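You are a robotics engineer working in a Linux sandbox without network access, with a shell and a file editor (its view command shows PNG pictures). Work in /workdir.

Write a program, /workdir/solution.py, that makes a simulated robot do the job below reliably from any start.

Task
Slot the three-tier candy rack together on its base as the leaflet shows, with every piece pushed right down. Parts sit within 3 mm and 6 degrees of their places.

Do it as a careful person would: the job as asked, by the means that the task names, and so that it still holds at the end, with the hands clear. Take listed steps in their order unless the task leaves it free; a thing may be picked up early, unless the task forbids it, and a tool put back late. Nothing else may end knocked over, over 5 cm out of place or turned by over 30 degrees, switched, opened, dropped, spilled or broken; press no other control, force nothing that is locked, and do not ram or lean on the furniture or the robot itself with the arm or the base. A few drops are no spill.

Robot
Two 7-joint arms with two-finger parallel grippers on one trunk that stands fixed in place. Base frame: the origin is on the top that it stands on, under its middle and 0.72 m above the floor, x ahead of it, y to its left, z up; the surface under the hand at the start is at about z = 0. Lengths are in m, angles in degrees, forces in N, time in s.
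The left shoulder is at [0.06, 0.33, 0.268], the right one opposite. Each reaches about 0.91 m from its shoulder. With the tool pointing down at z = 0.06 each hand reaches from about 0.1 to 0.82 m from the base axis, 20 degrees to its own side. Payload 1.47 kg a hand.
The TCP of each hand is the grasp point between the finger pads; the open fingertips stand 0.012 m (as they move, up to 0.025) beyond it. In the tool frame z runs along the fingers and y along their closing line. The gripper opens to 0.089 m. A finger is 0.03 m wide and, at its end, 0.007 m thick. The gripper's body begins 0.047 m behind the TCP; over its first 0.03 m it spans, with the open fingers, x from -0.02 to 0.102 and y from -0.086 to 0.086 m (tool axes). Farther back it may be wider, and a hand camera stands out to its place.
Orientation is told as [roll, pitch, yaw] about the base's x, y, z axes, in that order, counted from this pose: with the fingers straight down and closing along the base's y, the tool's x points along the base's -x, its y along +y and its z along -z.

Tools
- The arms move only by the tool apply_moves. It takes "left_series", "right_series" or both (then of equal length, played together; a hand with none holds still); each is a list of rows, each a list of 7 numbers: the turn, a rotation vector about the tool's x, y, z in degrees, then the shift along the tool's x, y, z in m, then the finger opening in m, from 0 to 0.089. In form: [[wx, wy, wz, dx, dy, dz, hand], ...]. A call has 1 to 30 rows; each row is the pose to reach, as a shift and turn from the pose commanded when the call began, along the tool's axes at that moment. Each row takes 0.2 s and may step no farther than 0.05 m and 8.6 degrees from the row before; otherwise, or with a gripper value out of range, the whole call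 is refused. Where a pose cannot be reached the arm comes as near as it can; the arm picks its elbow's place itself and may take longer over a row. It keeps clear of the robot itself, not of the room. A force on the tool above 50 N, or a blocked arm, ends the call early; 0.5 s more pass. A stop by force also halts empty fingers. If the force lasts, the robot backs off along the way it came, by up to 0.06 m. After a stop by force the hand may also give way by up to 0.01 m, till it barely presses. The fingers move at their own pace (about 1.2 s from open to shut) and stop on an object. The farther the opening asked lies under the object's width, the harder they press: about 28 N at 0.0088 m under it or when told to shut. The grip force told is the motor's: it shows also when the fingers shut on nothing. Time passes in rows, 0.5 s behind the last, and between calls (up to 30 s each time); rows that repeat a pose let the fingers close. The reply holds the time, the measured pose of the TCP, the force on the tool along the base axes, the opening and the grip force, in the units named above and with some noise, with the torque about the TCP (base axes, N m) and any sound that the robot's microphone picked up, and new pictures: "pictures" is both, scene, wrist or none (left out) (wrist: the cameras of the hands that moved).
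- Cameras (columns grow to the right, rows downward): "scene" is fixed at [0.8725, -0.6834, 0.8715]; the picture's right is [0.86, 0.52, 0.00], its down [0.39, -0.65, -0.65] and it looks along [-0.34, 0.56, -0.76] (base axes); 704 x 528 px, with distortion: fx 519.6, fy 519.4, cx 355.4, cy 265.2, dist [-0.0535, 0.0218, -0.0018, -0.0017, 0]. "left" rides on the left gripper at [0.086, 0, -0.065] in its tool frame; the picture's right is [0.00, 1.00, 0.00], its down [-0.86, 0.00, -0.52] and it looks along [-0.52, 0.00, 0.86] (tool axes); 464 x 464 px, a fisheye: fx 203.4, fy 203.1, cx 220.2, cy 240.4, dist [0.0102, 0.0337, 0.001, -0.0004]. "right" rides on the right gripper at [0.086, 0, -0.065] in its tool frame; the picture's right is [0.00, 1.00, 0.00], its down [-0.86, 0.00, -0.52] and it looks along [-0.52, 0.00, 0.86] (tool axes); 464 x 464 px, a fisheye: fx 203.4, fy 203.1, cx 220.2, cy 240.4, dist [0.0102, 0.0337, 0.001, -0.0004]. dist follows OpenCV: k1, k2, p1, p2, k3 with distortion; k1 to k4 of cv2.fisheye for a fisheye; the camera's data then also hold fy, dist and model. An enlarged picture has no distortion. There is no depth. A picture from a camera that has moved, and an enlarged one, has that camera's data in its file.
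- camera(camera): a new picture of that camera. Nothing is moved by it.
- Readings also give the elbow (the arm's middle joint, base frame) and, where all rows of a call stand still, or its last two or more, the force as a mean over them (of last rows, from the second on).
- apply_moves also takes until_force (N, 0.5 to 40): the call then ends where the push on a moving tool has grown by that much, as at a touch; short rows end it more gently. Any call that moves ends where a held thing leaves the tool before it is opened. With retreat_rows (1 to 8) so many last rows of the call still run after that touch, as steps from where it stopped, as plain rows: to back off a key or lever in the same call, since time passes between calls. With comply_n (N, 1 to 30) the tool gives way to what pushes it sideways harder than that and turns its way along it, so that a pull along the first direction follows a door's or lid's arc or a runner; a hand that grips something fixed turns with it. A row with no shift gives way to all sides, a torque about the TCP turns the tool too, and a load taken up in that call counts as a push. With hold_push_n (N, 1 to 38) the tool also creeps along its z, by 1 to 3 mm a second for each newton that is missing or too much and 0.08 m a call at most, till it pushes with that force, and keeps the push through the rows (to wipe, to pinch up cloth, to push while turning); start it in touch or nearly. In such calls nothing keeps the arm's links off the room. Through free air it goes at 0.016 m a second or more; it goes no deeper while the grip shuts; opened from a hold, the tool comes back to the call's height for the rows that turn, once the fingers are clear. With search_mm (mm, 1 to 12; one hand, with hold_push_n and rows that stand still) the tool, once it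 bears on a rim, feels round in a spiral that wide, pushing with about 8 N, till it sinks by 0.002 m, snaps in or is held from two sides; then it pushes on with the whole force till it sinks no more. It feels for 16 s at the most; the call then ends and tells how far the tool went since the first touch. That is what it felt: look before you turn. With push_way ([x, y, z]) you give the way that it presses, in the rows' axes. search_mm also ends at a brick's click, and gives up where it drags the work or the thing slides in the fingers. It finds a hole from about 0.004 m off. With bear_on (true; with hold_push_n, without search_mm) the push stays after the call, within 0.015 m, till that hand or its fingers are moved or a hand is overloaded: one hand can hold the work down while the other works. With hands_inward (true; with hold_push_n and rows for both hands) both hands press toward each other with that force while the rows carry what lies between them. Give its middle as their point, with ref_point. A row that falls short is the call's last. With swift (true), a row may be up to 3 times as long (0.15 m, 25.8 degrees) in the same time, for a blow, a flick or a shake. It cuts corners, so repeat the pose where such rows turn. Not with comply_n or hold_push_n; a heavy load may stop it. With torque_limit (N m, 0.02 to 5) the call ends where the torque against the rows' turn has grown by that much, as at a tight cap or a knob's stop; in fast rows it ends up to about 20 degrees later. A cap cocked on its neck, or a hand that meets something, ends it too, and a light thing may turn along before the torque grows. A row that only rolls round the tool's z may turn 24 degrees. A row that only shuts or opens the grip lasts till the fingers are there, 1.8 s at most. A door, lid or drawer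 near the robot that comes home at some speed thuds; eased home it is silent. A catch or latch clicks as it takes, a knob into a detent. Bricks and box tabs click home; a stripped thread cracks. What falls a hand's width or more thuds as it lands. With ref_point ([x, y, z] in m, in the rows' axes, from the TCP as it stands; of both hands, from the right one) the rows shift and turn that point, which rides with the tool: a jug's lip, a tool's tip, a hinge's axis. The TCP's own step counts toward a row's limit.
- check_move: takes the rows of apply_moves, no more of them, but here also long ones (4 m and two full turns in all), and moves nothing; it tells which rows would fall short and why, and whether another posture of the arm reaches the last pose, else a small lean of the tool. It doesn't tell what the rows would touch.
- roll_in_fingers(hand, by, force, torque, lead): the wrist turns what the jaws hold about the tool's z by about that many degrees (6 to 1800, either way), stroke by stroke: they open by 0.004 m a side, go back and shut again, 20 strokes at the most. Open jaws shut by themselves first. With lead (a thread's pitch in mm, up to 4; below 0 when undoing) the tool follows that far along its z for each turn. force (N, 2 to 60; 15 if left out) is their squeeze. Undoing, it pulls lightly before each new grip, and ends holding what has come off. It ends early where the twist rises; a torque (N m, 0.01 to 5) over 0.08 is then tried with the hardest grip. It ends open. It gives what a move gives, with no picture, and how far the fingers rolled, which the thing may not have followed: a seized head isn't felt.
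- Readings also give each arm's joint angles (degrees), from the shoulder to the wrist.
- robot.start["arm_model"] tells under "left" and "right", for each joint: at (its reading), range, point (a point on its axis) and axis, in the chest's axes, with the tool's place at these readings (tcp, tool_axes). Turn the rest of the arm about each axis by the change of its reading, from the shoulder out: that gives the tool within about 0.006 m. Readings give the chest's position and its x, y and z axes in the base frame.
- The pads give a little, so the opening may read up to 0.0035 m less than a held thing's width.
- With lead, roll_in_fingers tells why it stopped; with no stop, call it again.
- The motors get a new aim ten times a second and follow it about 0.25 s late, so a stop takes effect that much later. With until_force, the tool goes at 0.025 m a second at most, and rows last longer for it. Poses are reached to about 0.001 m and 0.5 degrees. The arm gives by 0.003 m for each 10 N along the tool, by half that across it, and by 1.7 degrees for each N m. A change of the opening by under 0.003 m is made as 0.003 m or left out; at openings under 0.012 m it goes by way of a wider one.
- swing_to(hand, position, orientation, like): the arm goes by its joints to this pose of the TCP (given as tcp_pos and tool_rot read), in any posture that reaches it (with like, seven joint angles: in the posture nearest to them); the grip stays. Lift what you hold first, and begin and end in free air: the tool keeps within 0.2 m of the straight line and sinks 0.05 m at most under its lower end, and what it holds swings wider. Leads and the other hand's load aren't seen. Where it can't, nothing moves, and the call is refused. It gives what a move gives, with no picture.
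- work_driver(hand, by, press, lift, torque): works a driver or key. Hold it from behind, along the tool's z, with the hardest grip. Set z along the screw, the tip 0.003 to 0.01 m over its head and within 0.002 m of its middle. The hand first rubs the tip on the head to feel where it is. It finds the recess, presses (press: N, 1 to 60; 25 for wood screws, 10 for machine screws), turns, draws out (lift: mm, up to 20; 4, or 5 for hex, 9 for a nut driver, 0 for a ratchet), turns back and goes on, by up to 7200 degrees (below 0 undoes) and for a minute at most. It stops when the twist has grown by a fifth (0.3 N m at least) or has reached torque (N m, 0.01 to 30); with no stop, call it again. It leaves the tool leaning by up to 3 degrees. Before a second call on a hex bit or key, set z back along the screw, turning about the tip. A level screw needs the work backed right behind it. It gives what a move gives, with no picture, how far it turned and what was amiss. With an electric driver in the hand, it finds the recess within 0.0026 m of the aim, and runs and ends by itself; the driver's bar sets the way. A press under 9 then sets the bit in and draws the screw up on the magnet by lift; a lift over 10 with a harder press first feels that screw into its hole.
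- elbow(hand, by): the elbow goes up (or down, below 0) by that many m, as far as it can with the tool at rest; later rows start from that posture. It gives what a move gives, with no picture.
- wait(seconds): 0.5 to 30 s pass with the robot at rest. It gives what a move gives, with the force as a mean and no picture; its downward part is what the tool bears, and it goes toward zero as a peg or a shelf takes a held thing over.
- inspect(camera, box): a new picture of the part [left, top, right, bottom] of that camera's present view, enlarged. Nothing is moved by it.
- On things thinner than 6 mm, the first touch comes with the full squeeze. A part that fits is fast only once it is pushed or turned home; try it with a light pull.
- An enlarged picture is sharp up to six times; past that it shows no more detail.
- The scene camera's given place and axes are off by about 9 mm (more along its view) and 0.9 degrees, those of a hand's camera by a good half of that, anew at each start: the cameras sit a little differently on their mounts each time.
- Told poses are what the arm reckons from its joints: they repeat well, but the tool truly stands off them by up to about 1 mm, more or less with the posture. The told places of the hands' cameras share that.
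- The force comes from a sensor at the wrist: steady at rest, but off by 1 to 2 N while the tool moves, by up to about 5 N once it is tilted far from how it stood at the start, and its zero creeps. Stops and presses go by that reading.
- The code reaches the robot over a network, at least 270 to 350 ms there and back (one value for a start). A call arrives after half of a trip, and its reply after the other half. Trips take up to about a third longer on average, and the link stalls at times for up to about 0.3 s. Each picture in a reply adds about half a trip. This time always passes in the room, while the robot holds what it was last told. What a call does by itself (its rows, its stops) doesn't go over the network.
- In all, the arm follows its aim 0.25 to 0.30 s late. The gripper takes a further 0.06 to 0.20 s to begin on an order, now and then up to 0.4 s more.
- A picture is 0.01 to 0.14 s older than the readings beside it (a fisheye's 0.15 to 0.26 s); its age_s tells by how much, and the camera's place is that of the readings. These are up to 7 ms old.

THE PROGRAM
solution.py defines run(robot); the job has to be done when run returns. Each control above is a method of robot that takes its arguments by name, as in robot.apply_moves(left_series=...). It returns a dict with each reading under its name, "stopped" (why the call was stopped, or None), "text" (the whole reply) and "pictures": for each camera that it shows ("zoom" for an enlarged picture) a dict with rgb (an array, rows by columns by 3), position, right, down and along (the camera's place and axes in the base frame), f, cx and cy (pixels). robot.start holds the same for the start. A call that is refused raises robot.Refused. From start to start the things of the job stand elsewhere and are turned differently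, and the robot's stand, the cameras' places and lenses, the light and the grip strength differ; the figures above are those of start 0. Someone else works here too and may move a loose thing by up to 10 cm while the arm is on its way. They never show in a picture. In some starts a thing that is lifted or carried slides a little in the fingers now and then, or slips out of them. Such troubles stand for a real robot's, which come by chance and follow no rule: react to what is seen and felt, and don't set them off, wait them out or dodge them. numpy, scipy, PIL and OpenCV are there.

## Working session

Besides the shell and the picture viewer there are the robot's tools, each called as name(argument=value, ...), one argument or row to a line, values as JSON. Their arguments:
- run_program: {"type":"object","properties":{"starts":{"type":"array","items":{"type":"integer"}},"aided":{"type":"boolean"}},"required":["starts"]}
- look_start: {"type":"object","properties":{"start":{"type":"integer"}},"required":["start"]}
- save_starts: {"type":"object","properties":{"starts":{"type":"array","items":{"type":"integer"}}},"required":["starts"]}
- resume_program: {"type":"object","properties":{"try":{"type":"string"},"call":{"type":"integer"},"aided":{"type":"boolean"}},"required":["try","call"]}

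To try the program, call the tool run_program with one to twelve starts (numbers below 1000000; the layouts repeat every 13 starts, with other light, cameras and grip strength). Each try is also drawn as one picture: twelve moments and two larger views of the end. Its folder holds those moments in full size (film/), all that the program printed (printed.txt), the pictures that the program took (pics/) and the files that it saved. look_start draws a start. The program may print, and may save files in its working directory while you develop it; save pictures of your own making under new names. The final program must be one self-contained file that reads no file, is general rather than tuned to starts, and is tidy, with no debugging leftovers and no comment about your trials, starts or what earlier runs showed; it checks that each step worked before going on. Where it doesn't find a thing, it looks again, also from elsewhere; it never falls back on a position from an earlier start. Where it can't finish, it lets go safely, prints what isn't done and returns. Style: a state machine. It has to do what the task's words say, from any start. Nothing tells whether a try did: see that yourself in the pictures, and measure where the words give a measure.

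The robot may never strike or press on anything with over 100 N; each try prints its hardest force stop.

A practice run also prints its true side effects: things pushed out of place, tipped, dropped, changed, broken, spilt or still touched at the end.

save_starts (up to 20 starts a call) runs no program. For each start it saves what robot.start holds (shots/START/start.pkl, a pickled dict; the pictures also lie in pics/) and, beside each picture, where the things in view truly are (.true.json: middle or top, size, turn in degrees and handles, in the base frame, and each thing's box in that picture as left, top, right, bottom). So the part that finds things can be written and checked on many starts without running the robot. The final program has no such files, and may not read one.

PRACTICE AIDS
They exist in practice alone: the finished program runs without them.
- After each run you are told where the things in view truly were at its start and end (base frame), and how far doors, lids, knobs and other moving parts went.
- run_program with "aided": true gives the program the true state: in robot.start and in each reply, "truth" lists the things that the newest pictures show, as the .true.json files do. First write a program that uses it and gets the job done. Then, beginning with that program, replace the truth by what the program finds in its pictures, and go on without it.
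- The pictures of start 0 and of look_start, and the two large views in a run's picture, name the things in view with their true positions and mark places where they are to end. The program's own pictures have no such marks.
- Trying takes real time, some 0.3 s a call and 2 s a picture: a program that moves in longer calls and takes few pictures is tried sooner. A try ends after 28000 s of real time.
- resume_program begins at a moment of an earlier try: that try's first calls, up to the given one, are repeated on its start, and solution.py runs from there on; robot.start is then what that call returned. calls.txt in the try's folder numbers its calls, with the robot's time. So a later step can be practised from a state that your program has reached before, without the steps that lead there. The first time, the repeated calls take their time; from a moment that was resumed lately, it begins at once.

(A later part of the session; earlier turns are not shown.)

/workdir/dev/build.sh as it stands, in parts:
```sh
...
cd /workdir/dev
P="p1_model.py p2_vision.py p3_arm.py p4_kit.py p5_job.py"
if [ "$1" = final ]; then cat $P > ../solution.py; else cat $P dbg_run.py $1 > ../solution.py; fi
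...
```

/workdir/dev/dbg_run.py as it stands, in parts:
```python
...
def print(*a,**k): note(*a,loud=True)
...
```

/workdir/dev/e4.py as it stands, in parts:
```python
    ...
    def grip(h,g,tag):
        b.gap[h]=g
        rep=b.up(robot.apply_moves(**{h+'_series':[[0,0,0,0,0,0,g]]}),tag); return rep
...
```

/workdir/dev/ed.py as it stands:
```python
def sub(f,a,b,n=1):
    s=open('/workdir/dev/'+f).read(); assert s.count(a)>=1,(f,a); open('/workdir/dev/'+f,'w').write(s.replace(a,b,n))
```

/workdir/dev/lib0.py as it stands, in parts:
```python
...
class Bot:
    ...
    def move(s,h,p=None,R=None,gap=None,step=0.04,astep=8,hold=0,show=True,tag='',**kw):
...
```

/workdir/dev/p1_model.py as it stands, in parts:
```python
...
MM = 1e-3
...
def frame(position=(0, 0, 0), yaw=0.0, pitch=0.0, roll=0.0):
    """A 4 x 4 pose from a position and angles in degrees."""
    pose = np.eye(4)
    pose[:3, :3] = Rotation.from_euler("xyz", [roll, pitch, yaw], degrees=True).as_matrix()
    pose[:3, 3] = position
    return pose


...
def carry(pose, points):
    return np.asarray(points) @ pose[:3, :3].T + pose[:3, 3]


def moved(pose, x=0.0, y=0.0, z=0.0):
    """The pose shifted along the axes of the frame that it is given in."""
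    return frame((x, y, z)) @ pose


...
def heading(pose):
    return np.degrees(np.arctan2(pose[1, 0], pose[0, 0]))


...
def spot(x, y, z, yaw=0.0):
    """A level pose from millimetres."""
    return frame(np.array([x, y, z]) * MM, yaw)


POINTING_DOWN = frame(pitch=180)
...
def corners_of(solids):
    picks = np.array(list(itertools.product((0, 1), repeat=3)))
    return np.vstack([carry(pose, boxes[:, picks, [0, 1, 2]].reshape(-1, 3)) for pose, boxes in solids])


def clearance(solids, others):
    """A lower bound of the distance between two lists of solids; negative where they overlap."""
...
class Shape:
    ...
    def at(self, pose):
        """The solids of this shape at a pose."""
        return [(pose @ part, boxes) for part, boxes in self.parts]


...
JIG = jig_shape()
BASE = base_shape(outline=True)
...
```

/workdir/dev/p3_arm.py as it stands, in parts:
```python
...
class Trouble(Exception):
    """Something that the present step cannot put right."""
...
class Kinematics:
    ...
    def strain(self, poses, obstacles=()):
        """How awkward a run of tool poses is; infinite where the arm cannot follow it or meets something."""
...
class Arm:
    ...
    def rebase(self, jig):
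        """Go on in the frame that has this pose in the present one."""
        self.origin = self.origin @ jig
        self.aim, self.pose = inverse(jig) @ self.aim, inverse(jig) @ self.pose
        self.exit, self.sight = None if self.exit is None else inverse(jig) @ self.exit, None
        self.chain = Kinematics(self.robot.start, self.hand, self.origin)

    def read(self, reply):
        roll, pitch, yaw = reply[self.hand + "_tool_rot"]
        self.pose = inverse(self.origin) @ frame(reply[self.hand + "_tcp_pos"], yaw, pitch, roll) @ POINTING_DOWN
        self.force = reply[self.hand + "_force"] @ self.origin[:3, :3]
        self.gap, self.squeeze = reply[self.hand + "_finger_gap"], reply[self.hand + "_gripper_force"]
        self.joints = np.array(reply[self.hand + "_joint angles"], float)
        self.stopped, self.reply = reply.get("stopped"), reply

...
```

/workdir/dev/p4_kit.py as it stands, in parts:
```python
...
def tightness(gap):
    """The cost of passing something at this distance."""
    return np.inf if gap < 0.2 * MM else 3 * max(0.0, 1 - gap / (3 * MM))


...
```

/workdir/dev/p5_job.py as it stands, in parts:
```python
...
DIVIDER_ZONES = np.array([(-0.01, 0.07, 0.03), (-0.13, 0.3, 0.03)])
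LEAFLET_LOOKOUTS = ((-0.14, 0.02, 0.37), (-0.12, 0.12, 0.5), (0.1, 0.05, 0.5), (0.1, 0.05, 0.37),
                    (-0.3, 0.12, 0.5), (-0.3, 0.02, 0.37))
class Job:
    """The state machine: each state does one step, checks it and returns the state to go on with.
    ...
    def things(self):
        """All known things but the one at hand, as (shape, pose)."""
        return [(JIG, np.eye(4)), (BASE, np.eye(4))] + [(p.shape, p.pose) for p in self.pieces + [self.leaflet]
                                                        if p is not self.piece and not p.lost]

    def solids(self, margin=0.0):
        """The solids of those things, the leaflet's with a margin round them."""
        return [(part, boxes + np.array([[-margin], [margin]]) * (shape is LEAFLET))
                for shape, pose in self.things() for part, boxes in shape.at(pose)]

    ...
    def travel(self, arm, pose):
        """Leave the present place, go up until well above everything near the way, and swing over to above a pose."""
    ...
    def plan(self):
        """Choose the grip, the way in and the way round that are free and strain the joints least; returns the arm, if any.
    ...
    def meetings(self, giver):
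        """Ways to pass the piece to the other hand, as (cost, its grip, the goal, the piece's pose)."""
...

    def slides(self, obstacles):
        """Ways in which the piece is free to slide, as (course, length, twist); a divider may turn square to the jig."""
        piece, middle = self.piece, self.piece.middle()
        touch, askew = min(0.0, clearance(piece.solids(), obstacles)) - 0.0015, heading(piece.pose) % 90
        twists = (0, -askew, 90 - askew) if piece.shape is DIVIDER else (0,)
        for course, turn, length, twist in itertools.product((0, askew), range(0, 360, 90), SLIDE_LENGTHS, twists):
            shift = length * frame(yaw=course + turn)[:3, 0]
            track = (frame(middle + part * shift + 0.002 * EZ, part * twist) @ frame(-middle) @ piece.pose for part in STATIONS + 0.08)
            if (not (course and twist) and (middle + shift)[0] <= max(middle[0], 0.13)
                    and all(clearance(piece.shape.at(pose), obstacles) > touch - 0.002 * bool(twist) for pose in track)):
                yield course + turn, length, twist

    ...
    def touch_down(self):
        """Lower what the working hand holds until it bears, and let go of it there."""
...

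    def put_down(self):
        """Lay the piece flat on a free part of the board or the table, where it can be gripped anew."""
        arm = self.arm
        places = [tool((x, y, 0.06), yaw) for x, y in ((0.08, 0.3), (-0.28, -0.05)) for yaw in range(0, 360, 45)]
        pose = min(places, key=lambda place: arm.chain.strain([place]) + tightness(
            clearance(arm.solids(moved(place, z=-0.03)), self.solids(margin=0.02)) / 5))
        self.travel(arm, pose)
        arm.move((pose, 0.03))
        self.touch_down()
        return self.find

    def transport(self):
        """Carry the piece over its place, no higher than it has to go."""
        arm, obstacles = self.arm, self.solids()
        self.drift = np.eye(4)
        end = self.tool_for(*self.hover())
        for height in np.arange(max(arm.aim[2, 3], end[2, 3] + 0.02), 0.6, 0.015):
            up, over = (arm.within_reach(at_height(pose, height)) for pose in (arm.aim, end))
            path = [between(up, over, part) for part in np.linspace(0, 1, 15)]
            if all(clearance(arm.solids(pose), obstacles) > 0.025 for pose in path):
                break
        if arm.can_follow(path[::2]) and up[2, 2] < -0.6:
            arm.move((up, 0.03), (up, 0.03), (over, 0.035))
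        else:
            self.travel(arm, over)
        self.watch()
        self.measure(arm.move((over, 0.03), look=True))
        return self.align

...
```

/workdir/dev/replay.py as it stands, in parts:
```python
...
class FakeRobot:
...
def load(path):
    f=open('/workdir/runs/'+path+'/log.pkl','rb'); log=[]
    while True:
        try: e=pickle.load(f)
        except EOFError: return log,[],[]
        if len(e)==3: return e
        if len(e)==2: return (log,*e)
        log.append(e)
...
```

```bash
cd /workdir/dev; python - <<'E'
exec(open('ed.py').read())
s=open('p5_job.py').read()
a=s.index('    def put_down(self):'); b=s.index('    def transport(self):')
s=s[:a]+'''    def put_down(self):
        """Lay the piece on a free part of the board or the table, where it can be gripped anew; if held upright, it tips over."""
        cost, pose, lean = min(self.landings(), key=lambda landing: landing[0])
        if cost == np.inf:
            self.direct, self.arm.attempts = True, 0
            raise Trouble("there is no room to lay it down")
        self.travel(self.arm, pose)
        self.arm.move((pose, 0.03))
        self.touch_down()
        self.piece.lost = bool(lean)
        return self.find

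'''+s[b:]
a=s.index('    def slides(self, obstacles):')
s=s[:a]+'''    def landings(self):
        """Ways to lay the held piece down, the flatter the better, as (cost, the tool's pose above the place, its lean)."""
        arm, others = self.arm, [solid for shape, pose in self.things() if shape not in (JIG, BASE) for solid in shape.at(pose)]
        for place, yaw, lean in itertools.product(FREE_PLACES, range(0, 360, 45), (0, 40, -40)):
            pose = frame(yaw=yaw, roll=lean) @ POINTING_DOWN
            middle, lowest = carry(pose @ arm.hold, arm.shape.middle), corners_of(arm.solids(pose))[:, 2].min()
            low = moved(pose, *place - middle[:2], -lowest)
            cost = arm.chain.strain([moved(low, z=0.03), low], others) + tightness(clearance(arm.solids(low), others) / 20)
            yield cost + 500 * (middle[2] - lowest) + abs(lean) / 40, moved(low, z=0.03), lean

'''+s[a:]
s=s.replace('''LEAFLET_LOOKOUTS =''','''FREE_PLACES = np.array([(0.03, 0.3), (0.1, 0.3), (0, -0.03), (-0.28, -0.05)])
LEAFLET_LOOKOUTS =''')
open('p5_job.py','w').write(s)
E
ls ../shots | head -30 | tr '\n' ' '; ls /workdir/runs/*/log.pkl | tr '\n' ' '
cat > t80.py <<'E'
exec(open('replay.py').read())
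def fresh(n):
    start=pickle.load(open('/workdir/shots/%d/start.pkl'%n,'rb')); job=Job(FakeRobot(start))
    T=frame((0.535,-0.055,0.029)) if n%13 in(0,3,4,10,12) else frame((0.4812,0.0066,0.029),-45)
    for a in job.arms: a.rebase(T)
    job.leaflet.pose=spot(-294,310,130,90)@frame(roll=-29.7); job.leaflet.lost=False
    return job
if __name__=='__main__':
  for n in (0,1):
    job=fresh(n)
    for p in job.pieces:
        job.piece=p; arm=job.arm=job.plan(); arm.grip,arm.shape,arm.gap=job.grip,p.shape,job.grip.width
        m=min(job.meetings(arm),key=lambda m:m[0],default=(np.inf,))[0]
        c,pose,lean=min(job.landings(),key=lambda l:l[0])
        print(n,p.name,arm.hand,'meeting %.1f'%m,'landing %.1f'%c,(carry(pose@arm.hold,p.shape.middle)/MM).round(),lean,round(heading(pose)))
        arm.grip=None; p.pose=p.goal; p.done=True
E
python t80.py
```

```text
0 1 10 11 12 13 14 15 16 17 18 19 2 20 21 22 23 24 25 3 34 35 4 47 48 5 6 60 61 7 /workdir/runs/004_start0/log.pkl /workdir/runs/005_start0/log.pkl /workdir/runs/006_start0/log.pkl /workdir/runs/010_start1/log.pkl /workdir/runs/010_start2/log.pkl /workdir/runs/010_start3/log.pkl /workdir/runs/010_start4/log.pkl /workdir/runs/010_start5/log.pkl /workdir/runs/010_start6/log.pkl /workdir/runs/011_start1/log.pkl /workdir/runs/011_start3/log.pkl /workdir/runs/013_start11/log.pkl /workdir/runs/013_start4/log.pkl /workdir/runs/013_start6/log.pkl /workdir/runs/013_start9/log.pkl /workdir/runs/014_start0/log.pkl /workdir/runs/014_start1/log.pkl /workdir/runs/014_start8/log.pkl /workdir/runs/014_start9/log.pkl /workdir/runs/015_start0/log.pkl /workdir/runs/016_start0/log.pkl /workdir/runs/017_start0/log.pkl /workdir/runs/017_start1/log.pkl /workdir/runs/017_start8/log.pkl /workdir/runs/017_start9/log.pkl /workdir/runs/018_start18/log.pkl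 /workdir/runs/018_start22/log.pkl /workdir/runs/019_start27/log.pkl /workdir/runs/019_start28/log.pkl /workdir/runs/019_start35/log.pkl /workdir/runs/030_start140/log.pkl /workdir/runs/033_start128/log.pkl /workdir/runs/036_start158/log.pkl 0 left side right meeting inf landing 27.5 [  0. -30.  83.] -40 -180
0 right side right meeting inf landing 27.6 [-280.  -50.   83.] 40 -45
0 shelf 1 left meeting inf landing 8.4 [-280.  -50.   46.] 0 180
0 shelf 2 left meeting inf landing 8.4 [-280.  -50.   46.] 0 180
0 shelf 3 left meeting inf landing 8.0 [100. 300.  46.] 0 -135
0 lip 1 right meeting inf landing 16.3 [100. 300.  61.] -40 -45
0 lip 2 right meeting inf landing 16.3 [100. 300.  61.] -40 -45
0 lip 3 right meeting inf landing 16.3 [100. 300.  61.] -40 -45
0 header right meeting inf landing 23.4 [100. 300.  75.] 40 135
0 divider 1 left meeting inf landing 7.4 [ 30. 300.  45.] 0 -135
0 divider 2 left meeting inf landing 7.4 [ 30. 300.  45.] 0 -135
0 divider 3 left meeting inf landing 7.4 [ 30. 300.  45.] 0 -135
0 divider 4 left meeting inf landing 7.4 [ 30. 300.  45.] 0 -135
0 divider 5 left meeting inf landing 7.4 [ 30. 300.  45.] 0 -135
1 left side right meeting inf landing 27.5 [  0. -30.  83.] -40 45
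1 right side right meeting inf landing 27.5 [-280.  -50.   83.] 40 180
1 shelf 1 left meeting inf landing 8.5 [-280.  -50.   46.] 0 0
1 shelf 2 left meeting inf landing 8.5 [-280.  -50.   46.] 0 0/workdir/dev/p1_model.py:74: RuntimeWarning: invalid value encountered in divide
  return np.asarray(vector, float) / np.linalg.norm(vector)
numpy/linalg/_linalg.py:2431: RuntimeWarning: invalid value encountered in det
  r = _umath_linalg.det(a, signature=signature)
Traceback (most recent call last):
  File "/workdir/dev/t80.py", line 13, in <module>
    m=min(job.meetings(arm),key=lambda m:m[0],default=(np.inf,))[0]
      ~~~^^^^^^^^^^^^^^^^^^^^^^^^^^^^^^^^^^^^^^^^^^^^^^^^^^^^^^^
  File "/workdir/dev/p5_job.py", line 193, in meetings
    strain = giver.chain.strain([pose @ giving, advanced(pose @ giving, -0.1)])
  File "/workdir/dev/p3_arm.py", line 86, in strain
    joints = self.solve(pose, joints)
  File "/workdir/dev/p3_arm.py", line 73, in solve
    turn = Rotation.from_matrix(target[:3, :3] @ pose[:3, :3].T).as_rotvec()
           ~~~~~~~~~~~~~~~~~~~~^^^^^^^^^^^^^^^^^^^^^^^^^^^^^^^^^
  File "scipy/spatial/transform/_rotation.pyx", line 1159, in scipy.spatial.transform._rotation.Rotation.from_matrix
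numpy.linalg.LinAlgError: SVD did not converge
```

```bash
cd /workdir/dev; ls; cat build.sh; grep -n "def " p5_job.py
```

```text
build.sh
cal8.pkl
cases
dbg.py
dbg_run.py
dcases
e1.py
e2.py
e3.py
e4.py
e5.py
e6.py
e7.py
ed.py
kin0.py
leaf_true.pkl
lib0.py
lib1.py
mkcases.py
mkd.py
old
p1_model.py
p2_vision.py
p3_arm.py
p4_kit.py
p5_job.py
replay.py
res_031_start142_1.pkl
res_031_start145_2.pkl
rest_031_start142_1.pkl
rest_031_start145_2.pkl
t1.py
t10.py
t11.py
t12.py
t13.py
t14.py
t15.py
t16.py
t17.py
t18.py
t2.py
t20.py
t21.py
t22.py
t23.py
t24.py
t25.py
t26.py
t27.py
t28.py
t29.py
t3.py
t30.py
t31.py
t32.py
t33.py
t34.py
t35.py
t36.py
t37.py
t38.py
t39.py
t4.py
t40.py
t41.py
t42.py
t43.py
t44.py
t45.py
t45old.py
t46.py
t47.py
t48.py
t49.py
t5.py
t50.py
t51.py
t52.py
t53.py
t54.py
t55.py
t56.py
t57.py
t58.py
t59.py
t6.py
t60.py
t61.py
t62.py
t63.py
t64.py
t65.py
t66.py
t67.py
t68.py
t69.py
t7.py
t70.py
t71.py
t72.py
t73.py
t74.py
t75.py
t76.py
t77.py
t78.py
t79.py
t8.py
t80.py
t9.py
v18
v22
v24
v27
v28
v33
vis0.py
x1.py
x2.py
x3.py
x4.py
x5.py
x6.py
x7.py
x8.py
x9.py
y1.py
y2.py
y3.py
#!/bin/bash
cd /workdir/dev
P="p1_model.py p2_vision.py p3_arm.py p4_kit.py p5_job.py"
if [ "$1" = final ]; then cat $P > ../solution.py; else cat $P dbg_run.py $1 > ../solution.py; fi
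python -c "import ast;ast.parse(open('/workdir/solution.py').read())" && wc -l ../solution.py
23:    def __init__(self, robot):
35:    def run(self):
53:    def things(self):
58:    def solids(self, margin=0.0):
63:    def rack(self):
67:    def leaflet_astray(self):
73:    def other(self, arm):
76:    def nearest_arm(self, point):
81:    def travel(self, arm, pose):
95:    def park(self, arm):
100:    def work_with(self, arm):
105:    def stand_off(self, distance):
109:    def come_in(self):
117:    def plan(self):
126:        def entering(grip, k):
138:        def hardship(arm, grip, k, goal):
174:    def placing(self, grip, goal):
180:    def meetings(self, giver):
197:    def landings(self):
207:    def slides(self, obstacles):
219:    def pokes(self):
243:    def overlook(self, points):
251:    def close_up(self, arm, centre, radius):
258:    def look_from(self, arm, eye, target, stances):
267:    def look_at(self, centre, radius, eyes, count):
273:    def look_round(self, centre, radius, count=5):
279:    def watch(self):
288:    def side_views(self, pose):
294:    def placed(self, views, in_the_way=()):
307:    def match(self, views, pose, spread, **options):
310:    def convincing(self, found):
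317:    def recognise(self, view, spread):
332:    def identify(self, view):
345:    def discover(self, views, shape, centre, radius, guesses):
361:    def follow_board(self):
381:    def measure(self, wrist):
407:    def measure_sag(self, view):
417:    def examine(self, views):
427:    def tool_for(self, x=0.0, z=0.0):
431:    def above_seat(self):
434:    def hover(self):
441:    def touch_down(self):
454:    def survey(self):
474:    def calibrate(self):
494:    def register(self):
510:    def scout(self):
517:        def plausibility(found):
531:    def choose(self):
546:    def memorise(self):
551:    def find(self):
574:    def search(self):
593:    def poke(self):
617:    def approach(self):
626:    def grasp(self):
654:    def shift(self):
666:    def lift(self):
679:    def hand_over(self):
696:    def put_down(self):
708:    def transport(self):
726:    def align(self):
739:    def insert(self):
765:    def release(self):
774:    def recover(self):
797:    def inspect(self):
806:    def finish(self):
814:def run(robot):
```

```bash
cd /workdir/dev; sed -n 1,520p p5_job.py
```

```text
# ---------------------------------------------------------------- the job

RACK_HEIGHT, PARK_HEIGHT = 0.2, 0.33
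LOOK_BACK, ENTRY_BACK = 0.07, 0.15
SETBACKS_ALLOWED, ATTEMPTS_WITH_ONE_GRIP = 8, 3
SLIDE_LENGTHS = (0.015, 0.03, 0.06, 0.09)
SQUARE_ON = [*itertools.product((0, 0.04, -0.04, 0.08, -0.08, 0.12, -0.12), ((0, 0), (30, 0), (-30, 0)))]
ALSO_ASKANCE = [*itertools.product((0, -0.04), ((0, 0), (30, 0), (-30, 0), (75, -30), (-75, 30)))]
DIVIDER_ZONES = np.array([(-0.01, 0.07, 0.03), (-0.13, 0.3, 0.03)])
FREE_PLACES = np.array([(0.03, 0.3), (0.1, 0.3), (0, -0.03), (-0.28, -0.05)])
LEAFLET_LOOKOUTS = ((-0.14, 0.02, 0.37), (-0.12, 0.12, 0.5), (0.1, 0.05, 0.5), (0.1, 0.05, 0.37),
                    (-0.3, 0.12, 0.5), (-0.3, 0.02, 0.37))


class Job:
    """The state machine: each state does one step, checks it and returns the state to go on with.

    A step that fails raises Trouble; `recover` then goes on from what the hands feel.
    """

    def __init__(self, robot):
        self.robot = robot
        self.arms = [Arm(robot, hand) for hand in ("right", "left")]
        self.scene = View(robot.start["pictures"]["scene"])
        self.views = [arm.view(robot.start["pictures"][arm.hand]) for arm in self.arms] + [self.scene]
        self.pieces = kit()
        self.leaflet = Piece("leaflet", Kind([], leaflet_grips(), 0, reversible=False), LEAFLET, None)
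        self.leaflet.lost = self.leaflet.loose = True
        self.leaflet_home = self.piece = self.arm = self.grip = self.way = None
        self.direct, self.drift, self.memory = False, np.eye(4), []
        self.setbacks = collections.Counter()

    def run(self):
        state = self.survey
        while state is not None:
            try:
                state = state()
            except (Trouble, self.robot.Refused) as trouble:
                print(f"{self.piece.name if self.piece else 'Looking round'}: {trouble}")
                self.setbacks[self.piece] += 1
                if self.setbacks[self.piece] > SETBACKS_ALLOWED + 2:
                    state = None if state == self.finish else self.finish
                elif self.piece:
                    state = self.recover
        missing = [piece.name for piece in self.pieces if not piece.done]
        missing += ["putting the leaflet back"] * self.leaflet_astray()
        print("Not done: " + ", ".join(missing) if missing else "The rack is assembled.")

    # ------------------------------------------------------------ what is where

    def things(self):
        """All known things but the one at hand, as (shape, pose)."""
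        return [(JIG, np.eye(4)), (BASE, np.eye(4))] + [(p.shape, p.pose) for p in self.pieces + [self.leaflet]
                                                        if p is not self.piece and not p.lost]

    def solids(self, margin=0.0):
        """The solids of those things, the leaflet's with a margin round them."""
        return [(part, boxes + np.array([[-margin], [margin]]) * (shape is LEAFLET))
                for shape, pose in self.things() for part, boxes in shape.at(pose)]

    def rack(self):
        """The base and the pieces that are set into it, as (shape, pose)."""
        return [(BASE, np.eye(4))] + [(p.shape, p.pose) for p in self.pieces if p.done and p is not self.piece]

    def leaflet_astray(self):
        if self.leaflet_home is None:
            return False
        change = as_nudge(inverse(self.leaflet_home) @ self.leaflet.pose)
        return bool(np.linalg.norm(change[:3]) > 30 or np.linalg.norm(change[3:]) > 12)

    def other(self, arm):
        return self.arms[arm is self.arms[0]]

    def nearest_arm(self, point):
        return min(self.arms, key=lambda arm: np.linalg.norm(arm.chain.shoulder - point))

    # ------------------------------------------------------------ getting about

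    def travel(self, arm, pose):
        """Leave the present place, go up until well above everything near the way, and swing over to above a pose."""
        if arm.exit is not None:
            arm.move((arm.exit, 0.025))
            arm.exit = None
        points = carry(self.leaflet.pose, LEAFLET.points) if self.leaflet.pose is not None else np.zeros((0, 3))
        near = cKDTree(np.linspace(arm.aim[:2, 3], pose[:2, 3], 20)).query(points[:, :2])[0] < 0.2
        floor = 0.06 + points[near, 2].max(initial=0.25 if self.leaflet.lost else RACK_HEIGHT)
        start, end = (arm.within_reach(moved(p, z=max(0.0, floor - corners_of(arm.solids(p))[:, 2].min())))
                      for p in (arm.aim, pose))
        if start[2, 3] > arm.aim[2, 3] + 0.003:
            arm.move((start, 0.045))
        arm.swing(end)

    def park(self, arm):
        if not arm.parked:
            self.travel(arm, at_height(arm.chain.rest @ tool((0.38, 0, 0), 180), PARK_HEIGHT))
            arm.parked = True

    def work_with(self, arm):
        """Make this the working arm, with the other one out of its way."""
        self.park(self.other(arm))
        self.arm = arm

    def stand_off(self, distance):
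        """The tool's pose this far before the planned grip."""
        return moved(self.piece.pose @ self.grip.pose, *-distance * self.piece.pose[:3, :3] @ self.way)

    def come_in(self):
        """Bring the open hand to where its way to the piece begins, and look from there."""
        arm, entry = self.arm, self.arm.within_reach(self.stand_off(ENTRY_BACK))
        self.travel(arm, entry)
        return arm.move((entry, 0.04), opening=self.grip.opening, look=True)

    # ------------------------------------------------------------ planning

    def plan(self):
        """Choose the grip, the way in and the way round that are free and strain the joints least; returns the arm, if any.

        The leaflet is heavy, and is taken as nearly over its middle as can be.
        """
        piece, options = self.piece, []
        obstacles, by_hand_over = self.solids(margin=0.008), (None,) * (piece is not self.leaflet)

        @functools.cache
        def entering(grip, k):
            start = advanced(piece.pose @ grip.pose, -0.0025 * grip.flush)
            way = piece.pose[:3, :3] @ grip.ways[k]
            poses = [moved(start, *-back * way) for back in (0, 0.02, 0.04, LOOK_BACK, 0.11, ENTRY_BACK)]
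            poses += [moved(poses[-1], z=up) for up in (0.04, 0.08, 0.12)]
            worst = 0.0
            for step, pose in enumerate(poses):
                if worst < np.inf:
                    around = obstacles + piece.solids() * (step > 3)
                    worst = max(worst, tightness(clearance(hand_solids(pose, grip.opening), around)))
            return worst, poses[5], poses[3], piece.pose @ grip.pose

        def hardship(arm, grip, k, goal):
            cost, entry, *path = entering(grip, k)
            if cost < np.inf and goal is not None:
                end = goal @ grip.pose
                high = moved(end, z=0.1)
                path += [between(path[1], high, 0.5), high, end]
                cost += self.placing(grip, goal)
            if cost < np.inf:
                entry = arm.within_reach(entry)
                hands = [solid for part in (0, 0.33, 0.67) for solid in hand_solids(between(entry, path[0], part), grip.opening)]
                cost += arm.chain.strain(path, obstacles) + arm.chain.strain([entry]) / 100 + tightness(clearance(hands, obstacles)) / 100
            if cost < np.inf and goal is None:
                cost += min(piece.kind.partners(grip).values(), default=10 if grip.flush else np.inf)
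            return cost

        for arm, grip in itertools.product(self.arms, piece.kind.grips):
            start = piece.pose @ grip.pose
            cost = (grip.cost + 3 * piece.spurned[grip] + 3 * (1 + start[2, 2])
                    + 14 * np.linalg.norm((start[:3, 3] - arm.chain.shoulder)[:2])
                    + 150 * np.linalg.norm((start[:3, 3] - piece.middle())[:2]) * (piece is self.leaflet)
                    + 0.5 * (arm is not self.arm) + 0.3 * (grip is not self.grip))
            for k, goal in itertools.product(range(len(grip.ways)), piece.goals() * grip.final + by_hand_over):
                turn = 630 if goal is None else np.linalg.norm(as_nudge(inverse(piece.pose) @ goal)[3:])
                if start[2, 2] < 0.1:
                    options.append((cost + k + turn / 90, arm, grip, k, goal))
        best = (np.inf,)
        for cost, *option in sorted(options, key=lambda option: option[0]):
            if cost < best[0]:
                best = min(best, (cost + hardship(*option), *option), key=lambda option: option[0])
        if best[0] == np.inf:
            return None
        _, arm, self.grip, k, goal = best
        self.way, self.direct = self.grip.ways[k], goal is not None
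        piece.goal = goal if self.direct else piece.goal
        return arm

    def placing(self, grip, goal):
        """The cost of setting the piece into the rack with this grip, best with the camera before the rack."""
        end = goal @ grip.pose
        gap = clearance(hand_solids(end, min(grip.opening, grip.width + 0.012)), self.solids(margin=0.008))
        return tightness(gap) + (end[0, 0] < -0.5)

    def meetings(self, giver):
        """Ways to pass the piece to the other hand, as (cost, its grip, the goal, the piece's pose)."""
        piece, taker = self.piece, self.other(giver)
        across = unit(taker.chain.shoulder - giver.chain.shoulder)
        ahead = frame(yaw=giver.chain.ahead)[:3, 0]
        middle = (giver.chain.shoulder + taker.chain.shoulder) / 2 + 0.32 * ahead + 0.1 * EZ
        for grip, nearness in piece.kind.partners(giver.grip).items():
            cost, k = min((self.placing(grip, goal) + taker.chain.strain([moved(goal @ grip.pose, z=z) for z in (0.1, 0)]), k)
                          for k, goal in enumerate(piece.goals()))
            giving, taking = inverse(giver.hold), grip.pose
            own = pointing((giving + taking)[:3, 3] / 2, (giving - taking)[:3, 2], (giving + taking)[:3, 2] + 0.01 * EY)
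            for lean in (0, 30, -30, 60) if cost < np.inf else ():
                pose = pointing(middle, across, np.sin(lean * DEG) * ahead - np.cos(lean * DEG) * EZ) @ inverse(own)
                strain = giver.chain.strain([pose @ giving, advanced(pose @ giving, -0.1)])
                strain += taker.chain.strain([advanced(pose @ taking, -ENTRY_BACK), pose @ taking])
                yield cost + strain + nearness + 3 * piece.spurned[grip] + abs(lean) / 30, grip, piece.goals()[k], pose

    def landings(self):
        """Ways to lay the held piece down, the flatter the better, as (cost, the tool's pose above the place, its lean)."""
        arm, others = self.arm, [solid for shape, pose in self.things() if shape not in (JIG, BASE) for solid in shape.at(pose)]
        for place, yaw, lean in itertools.product(FREE_PLACES, range(0, 360, 45), (0, 40, -40)):
            pose = frame(yaw=yaw, roll=lean) @ POINTING_DOWN
            middle, lowest = carry(pose @ arm.hold, arm.shape.middle), corners_of(arm.solids(pose))[:, 2].min()
            low = moved(pose, *place - middle[:2], -lowest)
            cost = arm.chain.strain([moved(low, z=0.03), low], others) + tightness(clearance(arm.solids(low), others) / 20)
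            yield cost + 500 * (middle[2] - lowest) + abs(lean) / 40, moved(low, z=0.03), lean

    def slides(self, obstacles):
        """Ways in which the piece is free to slide, as (course, length, twist); a divider may turn square to the jig."""
        piece, middle = self.piece, self.piece.middle()
        touch, askew = min(0.0, clearance(piece.solids(), obstacles)) - 0.0015, heading(piece.pose) % 90
        twists = (0, -askew, 90 - askew) if piece.shape is DIVIDER else (0,)
        for course, turn, length, twist in itertools.product((0, askew), range(0, 360, 90), SLIDE_LENGTHS, twists):
            shift = length * frame(yaw=course + turn)[:3, 0]
            track = (frame(middle + part * shift + 0.002 * EZ, part * twist) @ frame(-middle) @ piece.pose for part in STATIONS + 0.08)
            if (not (course and twist) and (middle + shift)[0] <= max(middle[0], 0.13)
                    and all(clearance(piece.shape.at(pose), obstacles) > touch - 0.002 * bool(twist) for pose in track)):
                yield course + turn, length, twist

    def pokes(self):
        """Ways to slide a fallen piece with shut fingers, on top of it or from behind, as (cost, arm, first pose, last pose)."""
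        piece, obstacles = self.piece, self.solids(margin=0.008)
        corners, middle = corners_of(piece.solids()), piece.middle()
        low = max(corners[:, 2].min() + 0.0025, (corners[:, 2].min() + middle[2]) / 2)
        for course, length, twist in self.slides(obstacles) if piece.loose and piece is not self.leaflet else ():
            axes, options = frame(middle, course), []
            behind = carry(inverse(axes), corners)[:, 0].min() - 0.006
            manners = [(False, 0)] + [(True, aside) for aside in (0, 0.012, -0.012) if not twist]
            for (pushing, aside), yaw, tilt in itertools.product(manners, range(0, 360, 90), (0, 22, -22, 45, -45)):
                tips = (pushing * (behind - (0.008 if yaw % 180 else 0.016)), aside, 0)
                first = advanced(axes @ tool(tips, yaw, tilt), -fingertip(0))
                first = moved(first, z=(low if pushing else middle[2]) - corners_of(hand_solids(first, 0))[:, 2].min())
                path = [axes @ frame((part * (length + 0.01 * pushing), 0, 0), part * twist) @ inverse(axes) @ first
                        for part in np.linspace(0, 1, 5)]
                path = [advanced(first, -0.1), advanced(first, -0.05), *path, advanced(path[-1], -0.05)]
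                if (clearance(hand_solids(moved(first, z=0.012 * (not pushing)), 0), piece.solids()) > 0
                        and all(clearance(hand_solids(pose, 0), obstacles) > 0.5 * MM for pose in path)):
                    cost = abs(tilt) / 20 + abs(twist) / 60 + 200 * abs(aside) - 10 * length
                    options += [(cost + arm.chain.strain(path, obstacles), arm, first, path[-2]) for arm in self.arms]
            yield from sorted((option for option in options if option[0] < np.inf), key=lambda option: option[0])[:1]

    # ------------------------------------------------------------ seeing

    def overlook(self, points):
        """An enlarged picture of these points from the scene camera, in a list that is empty if it is of no use."""
        if self.scene is None:
            return []
        view = enlarge(self.robot, "scene", self.scene, points)
        view.hiders = [solid for arm in self.arms for solid in hand_solids(arm.pose, arm.gap)]
        return [view]

    def close_up(self, arm, centre, radius):
        """An enlarged picture round a point from the camera of a hand that has just had a look."""
        across = arm.sight.pose[:3, :2].T
        close = enlarge(self.robot, arm.hand, arm.sight, centre + radius * np.vstack([across, -across]), widest=0.65)
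        close.hiders += hand_solids(self.other(arm).pose, self.other(arm).gap)
< truncated lines 256-271 >
...unt))

    def look_round(self, centre, radius, count=5):
        bearing = self.nearest_arm(centre).chain.bearing(centre)
        eyes = [centre * [1, 1, 0] + carry(frame(yaw=bearing + turn), (out, 0, 0.37))
                for turn, out in ((180, 0.2), (100, 0.17), (260, 0.17), (0, 0.06), (180, 0.06))]
        return self.look_at(centre, radius, eyes, count)

    def watch(self):
        """Have the idle hand look at the piece's place from its own side of the rack, as nearly face on as it can."""
        idle, goal = self.other(self.arm), self.piece.goal
        own, busy = (arm.chain.bearing(np.zeros(3)) + 180 for arm in (idle, self.arm))
        eyes = [carry(frame(yaw=own + np.sign(wrap(own - busy)) * turn), (0.36, 0, 0.38)) for turn in range(-15, 76, 15)]
        for eye in sorted(eyes, key=lambda eye: -abs(eye @ goal[:3, 1])):
            if idle.sight is None:
                self.look_from(idle, eye, goal[:3, 3] + 0.05 * EZ, ALSO_ASKANCE)

    def side_views(self, pose):
        """Enlarged pictures of the piece at this pose, with the rack below it, from the scene camera and the idle hand."""
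        idle, centre = self.other(self.arm), carry(pose, self.piece.shape.middle) - 0.03 * EZ
        views = self.overlook(centre + 0.16 * np.vstack([np.eye(3), -np.eye(3)]))
        return views + ([self.close_up(idle, centre, 0.15)] if idle.sight else [])

    def placed(self, views, in_the_way=()):
        """Those views that show the rack clearly, with their cameras' poses corrected by it."""
        clear = []
        for view in views:
            seen = [Sighting(view, shape, lambda x, pose=pose: inverse(view.pose @ nudge(x)) @ pose, [*self.solids(), *in_the_way])
                    for shape, pose in self.rack()]
            start = best_of(seen, grid(np.zeros(6), {3: (0.6, 0.06), 4: (0.6, 0.06)}), 1.5)
            x, _ = fit(seen, start, (1.5, 1.5, 1.5, 0.3, 0.3, 0.2), (3, 2, 1.5, 1.5), np.zeros(6))
            if support(seen, x) > 0.5:
                view.pose = view.pose @ nudge(x)
                clear.append(view)
        return clear

    def match(self, views, pose, spread, **options):
        return Match(views, self.piece.shape, pose, spread, self.solids(), **options)

    def convincing(self, found):
        if found.shape in (SHELF, TOP_SHELF) and abs(found.pose[2, 2]) > 0.7:
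            rival = Match([s.view for s in found.sightings], TOP_SHELF if found.shape is SHELF else SHELF, found.pose,
                          STANDING, self.solids())
            return found.support > 0.6 and found.slots > max(0.5, rival.slots)
        return found.support > 0.4

    def recognise(self, view, spread):
        """Measure the piece in a new view, with the earlier ones if it is loose; tells whether it is there."""
        piece = self.piece
        if piece.loose:
            self.views = self.views[-4:] + [self.close_up(self.arm, piece.middle(), piece.shape.radius + 0.015)]
            by_all = self.match(self.views, piece.pose, LOOSE, reaches=WIDE_REACHES)
            found = self.match(self.views[-1:], by_all.pose, (1, 1, 1, 1, 1, 1), reaches=WIDE_REACHES)
            there = by_all.support > 0.3 and found.support > 0.4
        else:
            found = self.match([view], piece.pose, spread)
            there, found.pose = self.convincing(found), frame(found.pose[:3, 3], heading(found.pose))
        if there:
            piece.pose = found.pose
        return there

    def identify(self, view):
        """Pick the piece out where it should be, or else in the place of another one of its kind."""
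        piece = self.piece
        if self.recognise(view, STANDING):
            return True
        for twin in self.pieces:
            if twin.kind is piece.kind and twin is not piece and not (twin.done or twin.loose or piece.loose):
                piece.pose, twin.pose = twin.pose, piece.pose
                if self.recognise(view, STANDING):
                    return True
                piece.pose, twin.pose = twin.pose, piece.pose
        return False

    def discover(self, views, shape, centre, radius, guesses):
        """The best match of a shape with the edges that the known things don't explain, in each of its flips."""
        if len(views) < 3:
            return []
        self.placed(views)
        for view in views:
            things = self.things()
            for earlier in self.memory if shape is DIVIDER else ():
                if np.abs(as_nudge(inverse(earlier.told) @ view.told)).max() < 4:
                    view.compare(earlier, [solid for pose in self.piece.kind.stock for solid in shape.at(pose)])
                    things = [thing for thing in things if thing[0] in (shape, JIG)]
            view.ignore(things, self.solids())
        best = best_match(views, shape, centre, radius, self.solids(), guesses)
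        matches = [Match(views, shape, best.pose @ flip, LOOSE, self.solids()) for flip in shape.flips if best]
        return matches * any(found.evidence > (0.25 if shape is DIVIDER else 0.15) for found in matches)

    def follow_board(self):
        """Go on from the board's new place if the scene camera shows that it has been moved; tells whether it has."""
        places = []
        for view in self.overlook(JIG.points * 1.25):
            for guess in [np.eye(4)] + scan(view, JIG, np.eye(4), 0.12, range(-25, 26), count=3, cell=3 * MM):
                solids = [(guess @ part, boxes) for part, boxes in self.solids()]
                seen = [Sighting(view, shape, lambda x, pose=pose: inverse(view.pose) @ guess @ nudge(x) @ pose, solids)
                        for shape, pose in self.things() if shape is not LEAFLET]
                x, _ = fit(seen, np.zeros(6), (5, 5, 0, 0, 0, 1), (3, 2, 1.5))
                places.append((support(seen, x) + 0.15 * (not places), guess @ nudge(x)))
        quality, jig = max(places, key=lambda place: place[0], default=(0, np.eye(4)))
        if quality < 0.6 or np.abs(as_nudge(jig) * [1, 1, 1, 4, 4, 4]).max() < 4:
            return False
        for arm in self.arms:
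            arm.rebase(jig)
        self.scene.pose, self.views, self.memory = inverse(jig) @ self.scene.pose, [], []
        if self.leaflet_home is not None:
            self.leaflet.pose, self.leaflet_home = inverse(jig) @ self.leaflet.pose, inverse(jig) @ self.leaflet_home
        return True

    def measure(self, wrist):
        """Measure how the piece sits in the fingers (`slip`) and how the arm is off against the rack (`drift`)."""
        arm, shape, others = self.arm, self.piece.shape, self.solids()
        grip, pose = inverse(arm.grip.pose), wrist.tool @ arm.hold
        rack = [Sighting(wrist, part, lambda x, place=place: inverse(wrist.tool @ nudge(x[6:]) @ arm.mount) @ place,
                         others + shape.at(pose))
                for part, place in self.rack()]
        held = [Sighting(wrist, shape, lambda x: inverse(arm.mount) @ nudge(x[:6]) @ grip, others)]
        held += [Sighting(view, shape, lambda x, view=view: inverse(view.pose) @ wrist.tool @ nudge(x[6:]) @ nudge(x[:6]) @ grip, others)
                 for view in self.placed(self.side_views(pose), shape.at(pose))]
        arm_spread, slip_spread = (1, 1, 1, 0.2, 0.2, 0.2), (3, 1, 5, 0.5, 3, 0.5)
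        kept, _ = fit(rack, np.r_[arm.slip, np.zeros(6)], (0,) * 6 + arm_spread)
        if support(rack, kept) < 0.5 and self.follow_board():
            raise Trouble("the board has been moved")
        downward = np.r_[-wrist.tool[2, :3] * [1, 0, 1], np.zeros(9)]
        sunk = best_of(held, kept + np.arange(-4, 16, 0.5)[:, None] * downward, 1.5)
        anyhow = best_of(held, grid(kept, {0: (9, 1.5), 2: (10.5, 1.5), 4: (10, 1)}), 2.0)
        results = []
        for x, doubt in ((kept, 0.0), (sunk, 0.01), (anyhow, 0.08)):
            x = best_of(held, grid(x, {1: (2, 0.4), 5: (1, 0.33)}), 1.0)
            x = best_of(held, grid(x, {0: (1.5, 0.5), 2: (1.5, 0.5), 4: (1, 0.33)}), 1.0)
            x, _ = fit(rack + held, x, slip_spread + arm_spread, (3, 2, 1.5, 1.5), np.r_[arm.slip * [1, 0, 1, 0, 1, 0], [0] * 6])
            results.append((support(held, x) - doubt, x))
        _, x = max(results, key=lambda result: result[0])
        arm.slip, self.drift = x[:6], wrist.tool @ nudge(x[6:]) @ inverse(wrist.tool)

    def measure_sag(self, view):
        """Measure how the piece sits in the working hand; held by its very edge, it may have swung far."""
        arm, held = self.arm, view.tool @ self.arm.hold
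        pads = advanced(view.tool, fingertip(arm.gap) - 0.003)
        poses = np.array([pads @ nudge(x) @ inverse(pads) @ held for x in grid(np.zeros(6), {3: (20, 2), 4: (60, 2)})])
        swung = poses[np.argsort(-outline_scores([view], arm.shape, poses, 3.0))[:24 * arm.grip.flush]]
        found = max((self.match([view], pose, LOOSE, reaches=WIDE_REACHES) for pose in [held, *swung]),
                    key=lambda found: found.evidence)
        arm.slip = as_nudge(inverse(view.tool) @ found.pose @ arm.grip.pose)

    def examine(self, views):
        """Make sure that the piece sits in its place; if it doesn't, note where it is."""
        piece = self.piece
        found = self.match(views, piece.goal, (2, 2, 2, 1, 1, 1))
        raised = self.match(views, moved(piece.goal, z=0.012), LOOSE, spans={2: (14, 2), 4: (8, 1)})
        found = raised if raised.support > found.support + 0.1 else found
        piece.pose, piece.lost, self.views = found.pose, found.support < 0.35, []
        if not piece.settle():
            raise Trouble("it does not sit in its place")

    def tool_for(self, x=0.0, z=0.0):
        """The tool's pose that holds the piece this far from its place."""
        return inverse(self.drift) @ moved(self.piece.goal, x=x, z=z) @ inverse(self.arm.hold)

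    def above_seat(self):
        return (self.drift @ self.arm.pose @ self.arm.hold)[2, 3] - self.piece.goal[2, 3]

    def hover(self):
        """How far before and above its place the piece is held for measuring."""
        piece = self.piece
        if piece.passes is None:
            return 0.0, piece.kind.entry + 0.01
        return piece.passes[1], piece.passes[0] - piece.goal[2, 3] + 0.01

    def touch_down(self):
        """Lower what the working hand holds until it bears, and let go of it there."""
        arm, piece = self.arm, self.piece
        depth = corners_of(arm.solids(arm.aim))[:, 2].min() - TABLE_Z * MM
        hold, arm.grip = arm.hold, None
        arm.move((moved(arm.aim, z=-depth - 0.005), 0.004), until_force=4)
        piece.pose, piece.loose, self.views = arm.pose @ hold, True, []
        arm.set_fingers(min(arm.gap + 0.018, 0.089))
        arm.aim = arm.pose
        arm.exit = advanced(arm.aim, -LOOK_BACK)

    # ------------------------------------------------------------ states: getting to know the place

    def survey(self):
        """Find the base, first in the pictures at hand and then from above the table."""
        lookouts = [(arm, x) for x in (0.35, 0.5) for arm in self.arms]
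        while self.views or lookouts:
            if self.views:
                view = self.views.pop(0)
            else:
                arm, x = lookouts.pop(0)
                self.work_with(arm)
                self.travel(arm, tool((x, arm.chain.shoulder[1] / 3, PARK_HEIGHT), 180))
                view = arm.move(look=True)
            guesses = scan(view, BASE, frame((0.5, 0, 0.03)), 0.4, range(0, 360, 4), cell=3 * MM)
            best = max((Match([view], BASE, pose, (10, 10, 15, 1, 1, 3)) for pose in guesses),
                       key=lambda found: found.support + found.slots)
            if best.support > 0.87 and best.slots > 0.87 and best.seen > 0.8:
                for arm in self.arms:
                    arm.rebase(frame(best.pose[:3, 3], heading(best.pose)))
                return self.calibrate
        raise Trouble("the base is not to be seen")

    def calibrate(self):
        """Look at the bare base from five poses to learn one hand camera's mount and the base's exact pose."""
        arm = next(arm for arm in self.arms if not arm.calibrated)
        self.work_with(arm)
        centre = frame(yaw=arm.chain.bearing(np.zeros(3)))
        poses = [arm.within_reach(centre @ tool(position, 180 + turn, tilt)) for position, turn, tilt in (
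            ((-0.04, -0.15, 0.24), -45, 0), ((0, 0, 0.14), -90, 0), ((-0.09, 0, 0.14), 0, 20),
            ((0, 0, 0.14), 90, 0), ((-0.04, 0.15, 0.24), 45, 0))]
        self.travel(arm, poses[0])
        views = [arm.move((pose, 0.04), opening=0.025, look=True) for pose in poses]
        guesses = scan(views[1], BASE, np.eye(4), 0.05, [*range(-4, 5, 2), *range(176, 185, 2)], count=2)
        quality, mount, jig = max((hand_eye(views, guess) for guess in guesses), key=lambda result: result[0])
        if quality < 0.85:
            raise Trouble("the base cannot be measured")
        arm.mount, arm.calibrated = mount, True
        for other in self.arms:
            if other is arm or not other.calibrated:
                other.rebase(jig)
        return self.register if all(arm.calibrated for arm in self.arms) else self.calibrate

    def register(self):
        """Find the base in the scene camera's enlarged picture, which places that camera in the jig's frame."""
        for arm in self.arms:
            self.park(arm)
        self.scene.pose = inverse(self.arms[0].origin) @ self.scene.told
        views, stock = self.overlook(BASE.points * 1.2), [solid for piece in self.pieces for solid in piece.solids()]
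        guesses = [Match(views, BASE_SLOTS, guess, (10, 10, 20, 1, 1, 2), stock, reaches=(12, 8, 4, 2)).pose
                   for guess in scan(views[0], BASE, np.eye(4), 0.08, range(-3, 4), count=3)]
        found = max((Match(views, BASE, guess, (10, 10, 20, 1.5, 1.5, 2), stock, reaches=(4, 3, 2, 1.5, 1.5))
                     for guess in guesses), key=lambda found: found.support + found.slots)
        self.scene.pose = inverse(found.pose) @ self.scene.pose
        if min(found.support, found.slots) < 0.92:
            print("The scene camera does not show the base clearly; going on with the hands' cameras alone.")
            self.scene = None
        return self.scout

    def scout(self):
        """Find the leaflet, which stands by the dividers and may lie or lean over them."""
        leaflet, known = self.leaflet, [self.leaflet.pose] * (self.leaflet_home is not None)
        centre = leaflet.middle() if known else np.array([-0.25, 0.38, 0.1])
        self.views = self.look_at(centre, 0.35, LEAFLET_LOOKOUTS, count=4)
        matches = self.discover(self.views, LEAFLET, centre, 0.3, known)

        def plausibility(found):
            """Its face is the same any way round and its foot is often hidden, but it rests low and on the table."""
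            heights = carry(found.pose, LEAFLET.points)[:, 2]
            likeness = sum(np.trace(found.pose[:3, :3].T @ pose[:3, :3]) for pose in known)
```

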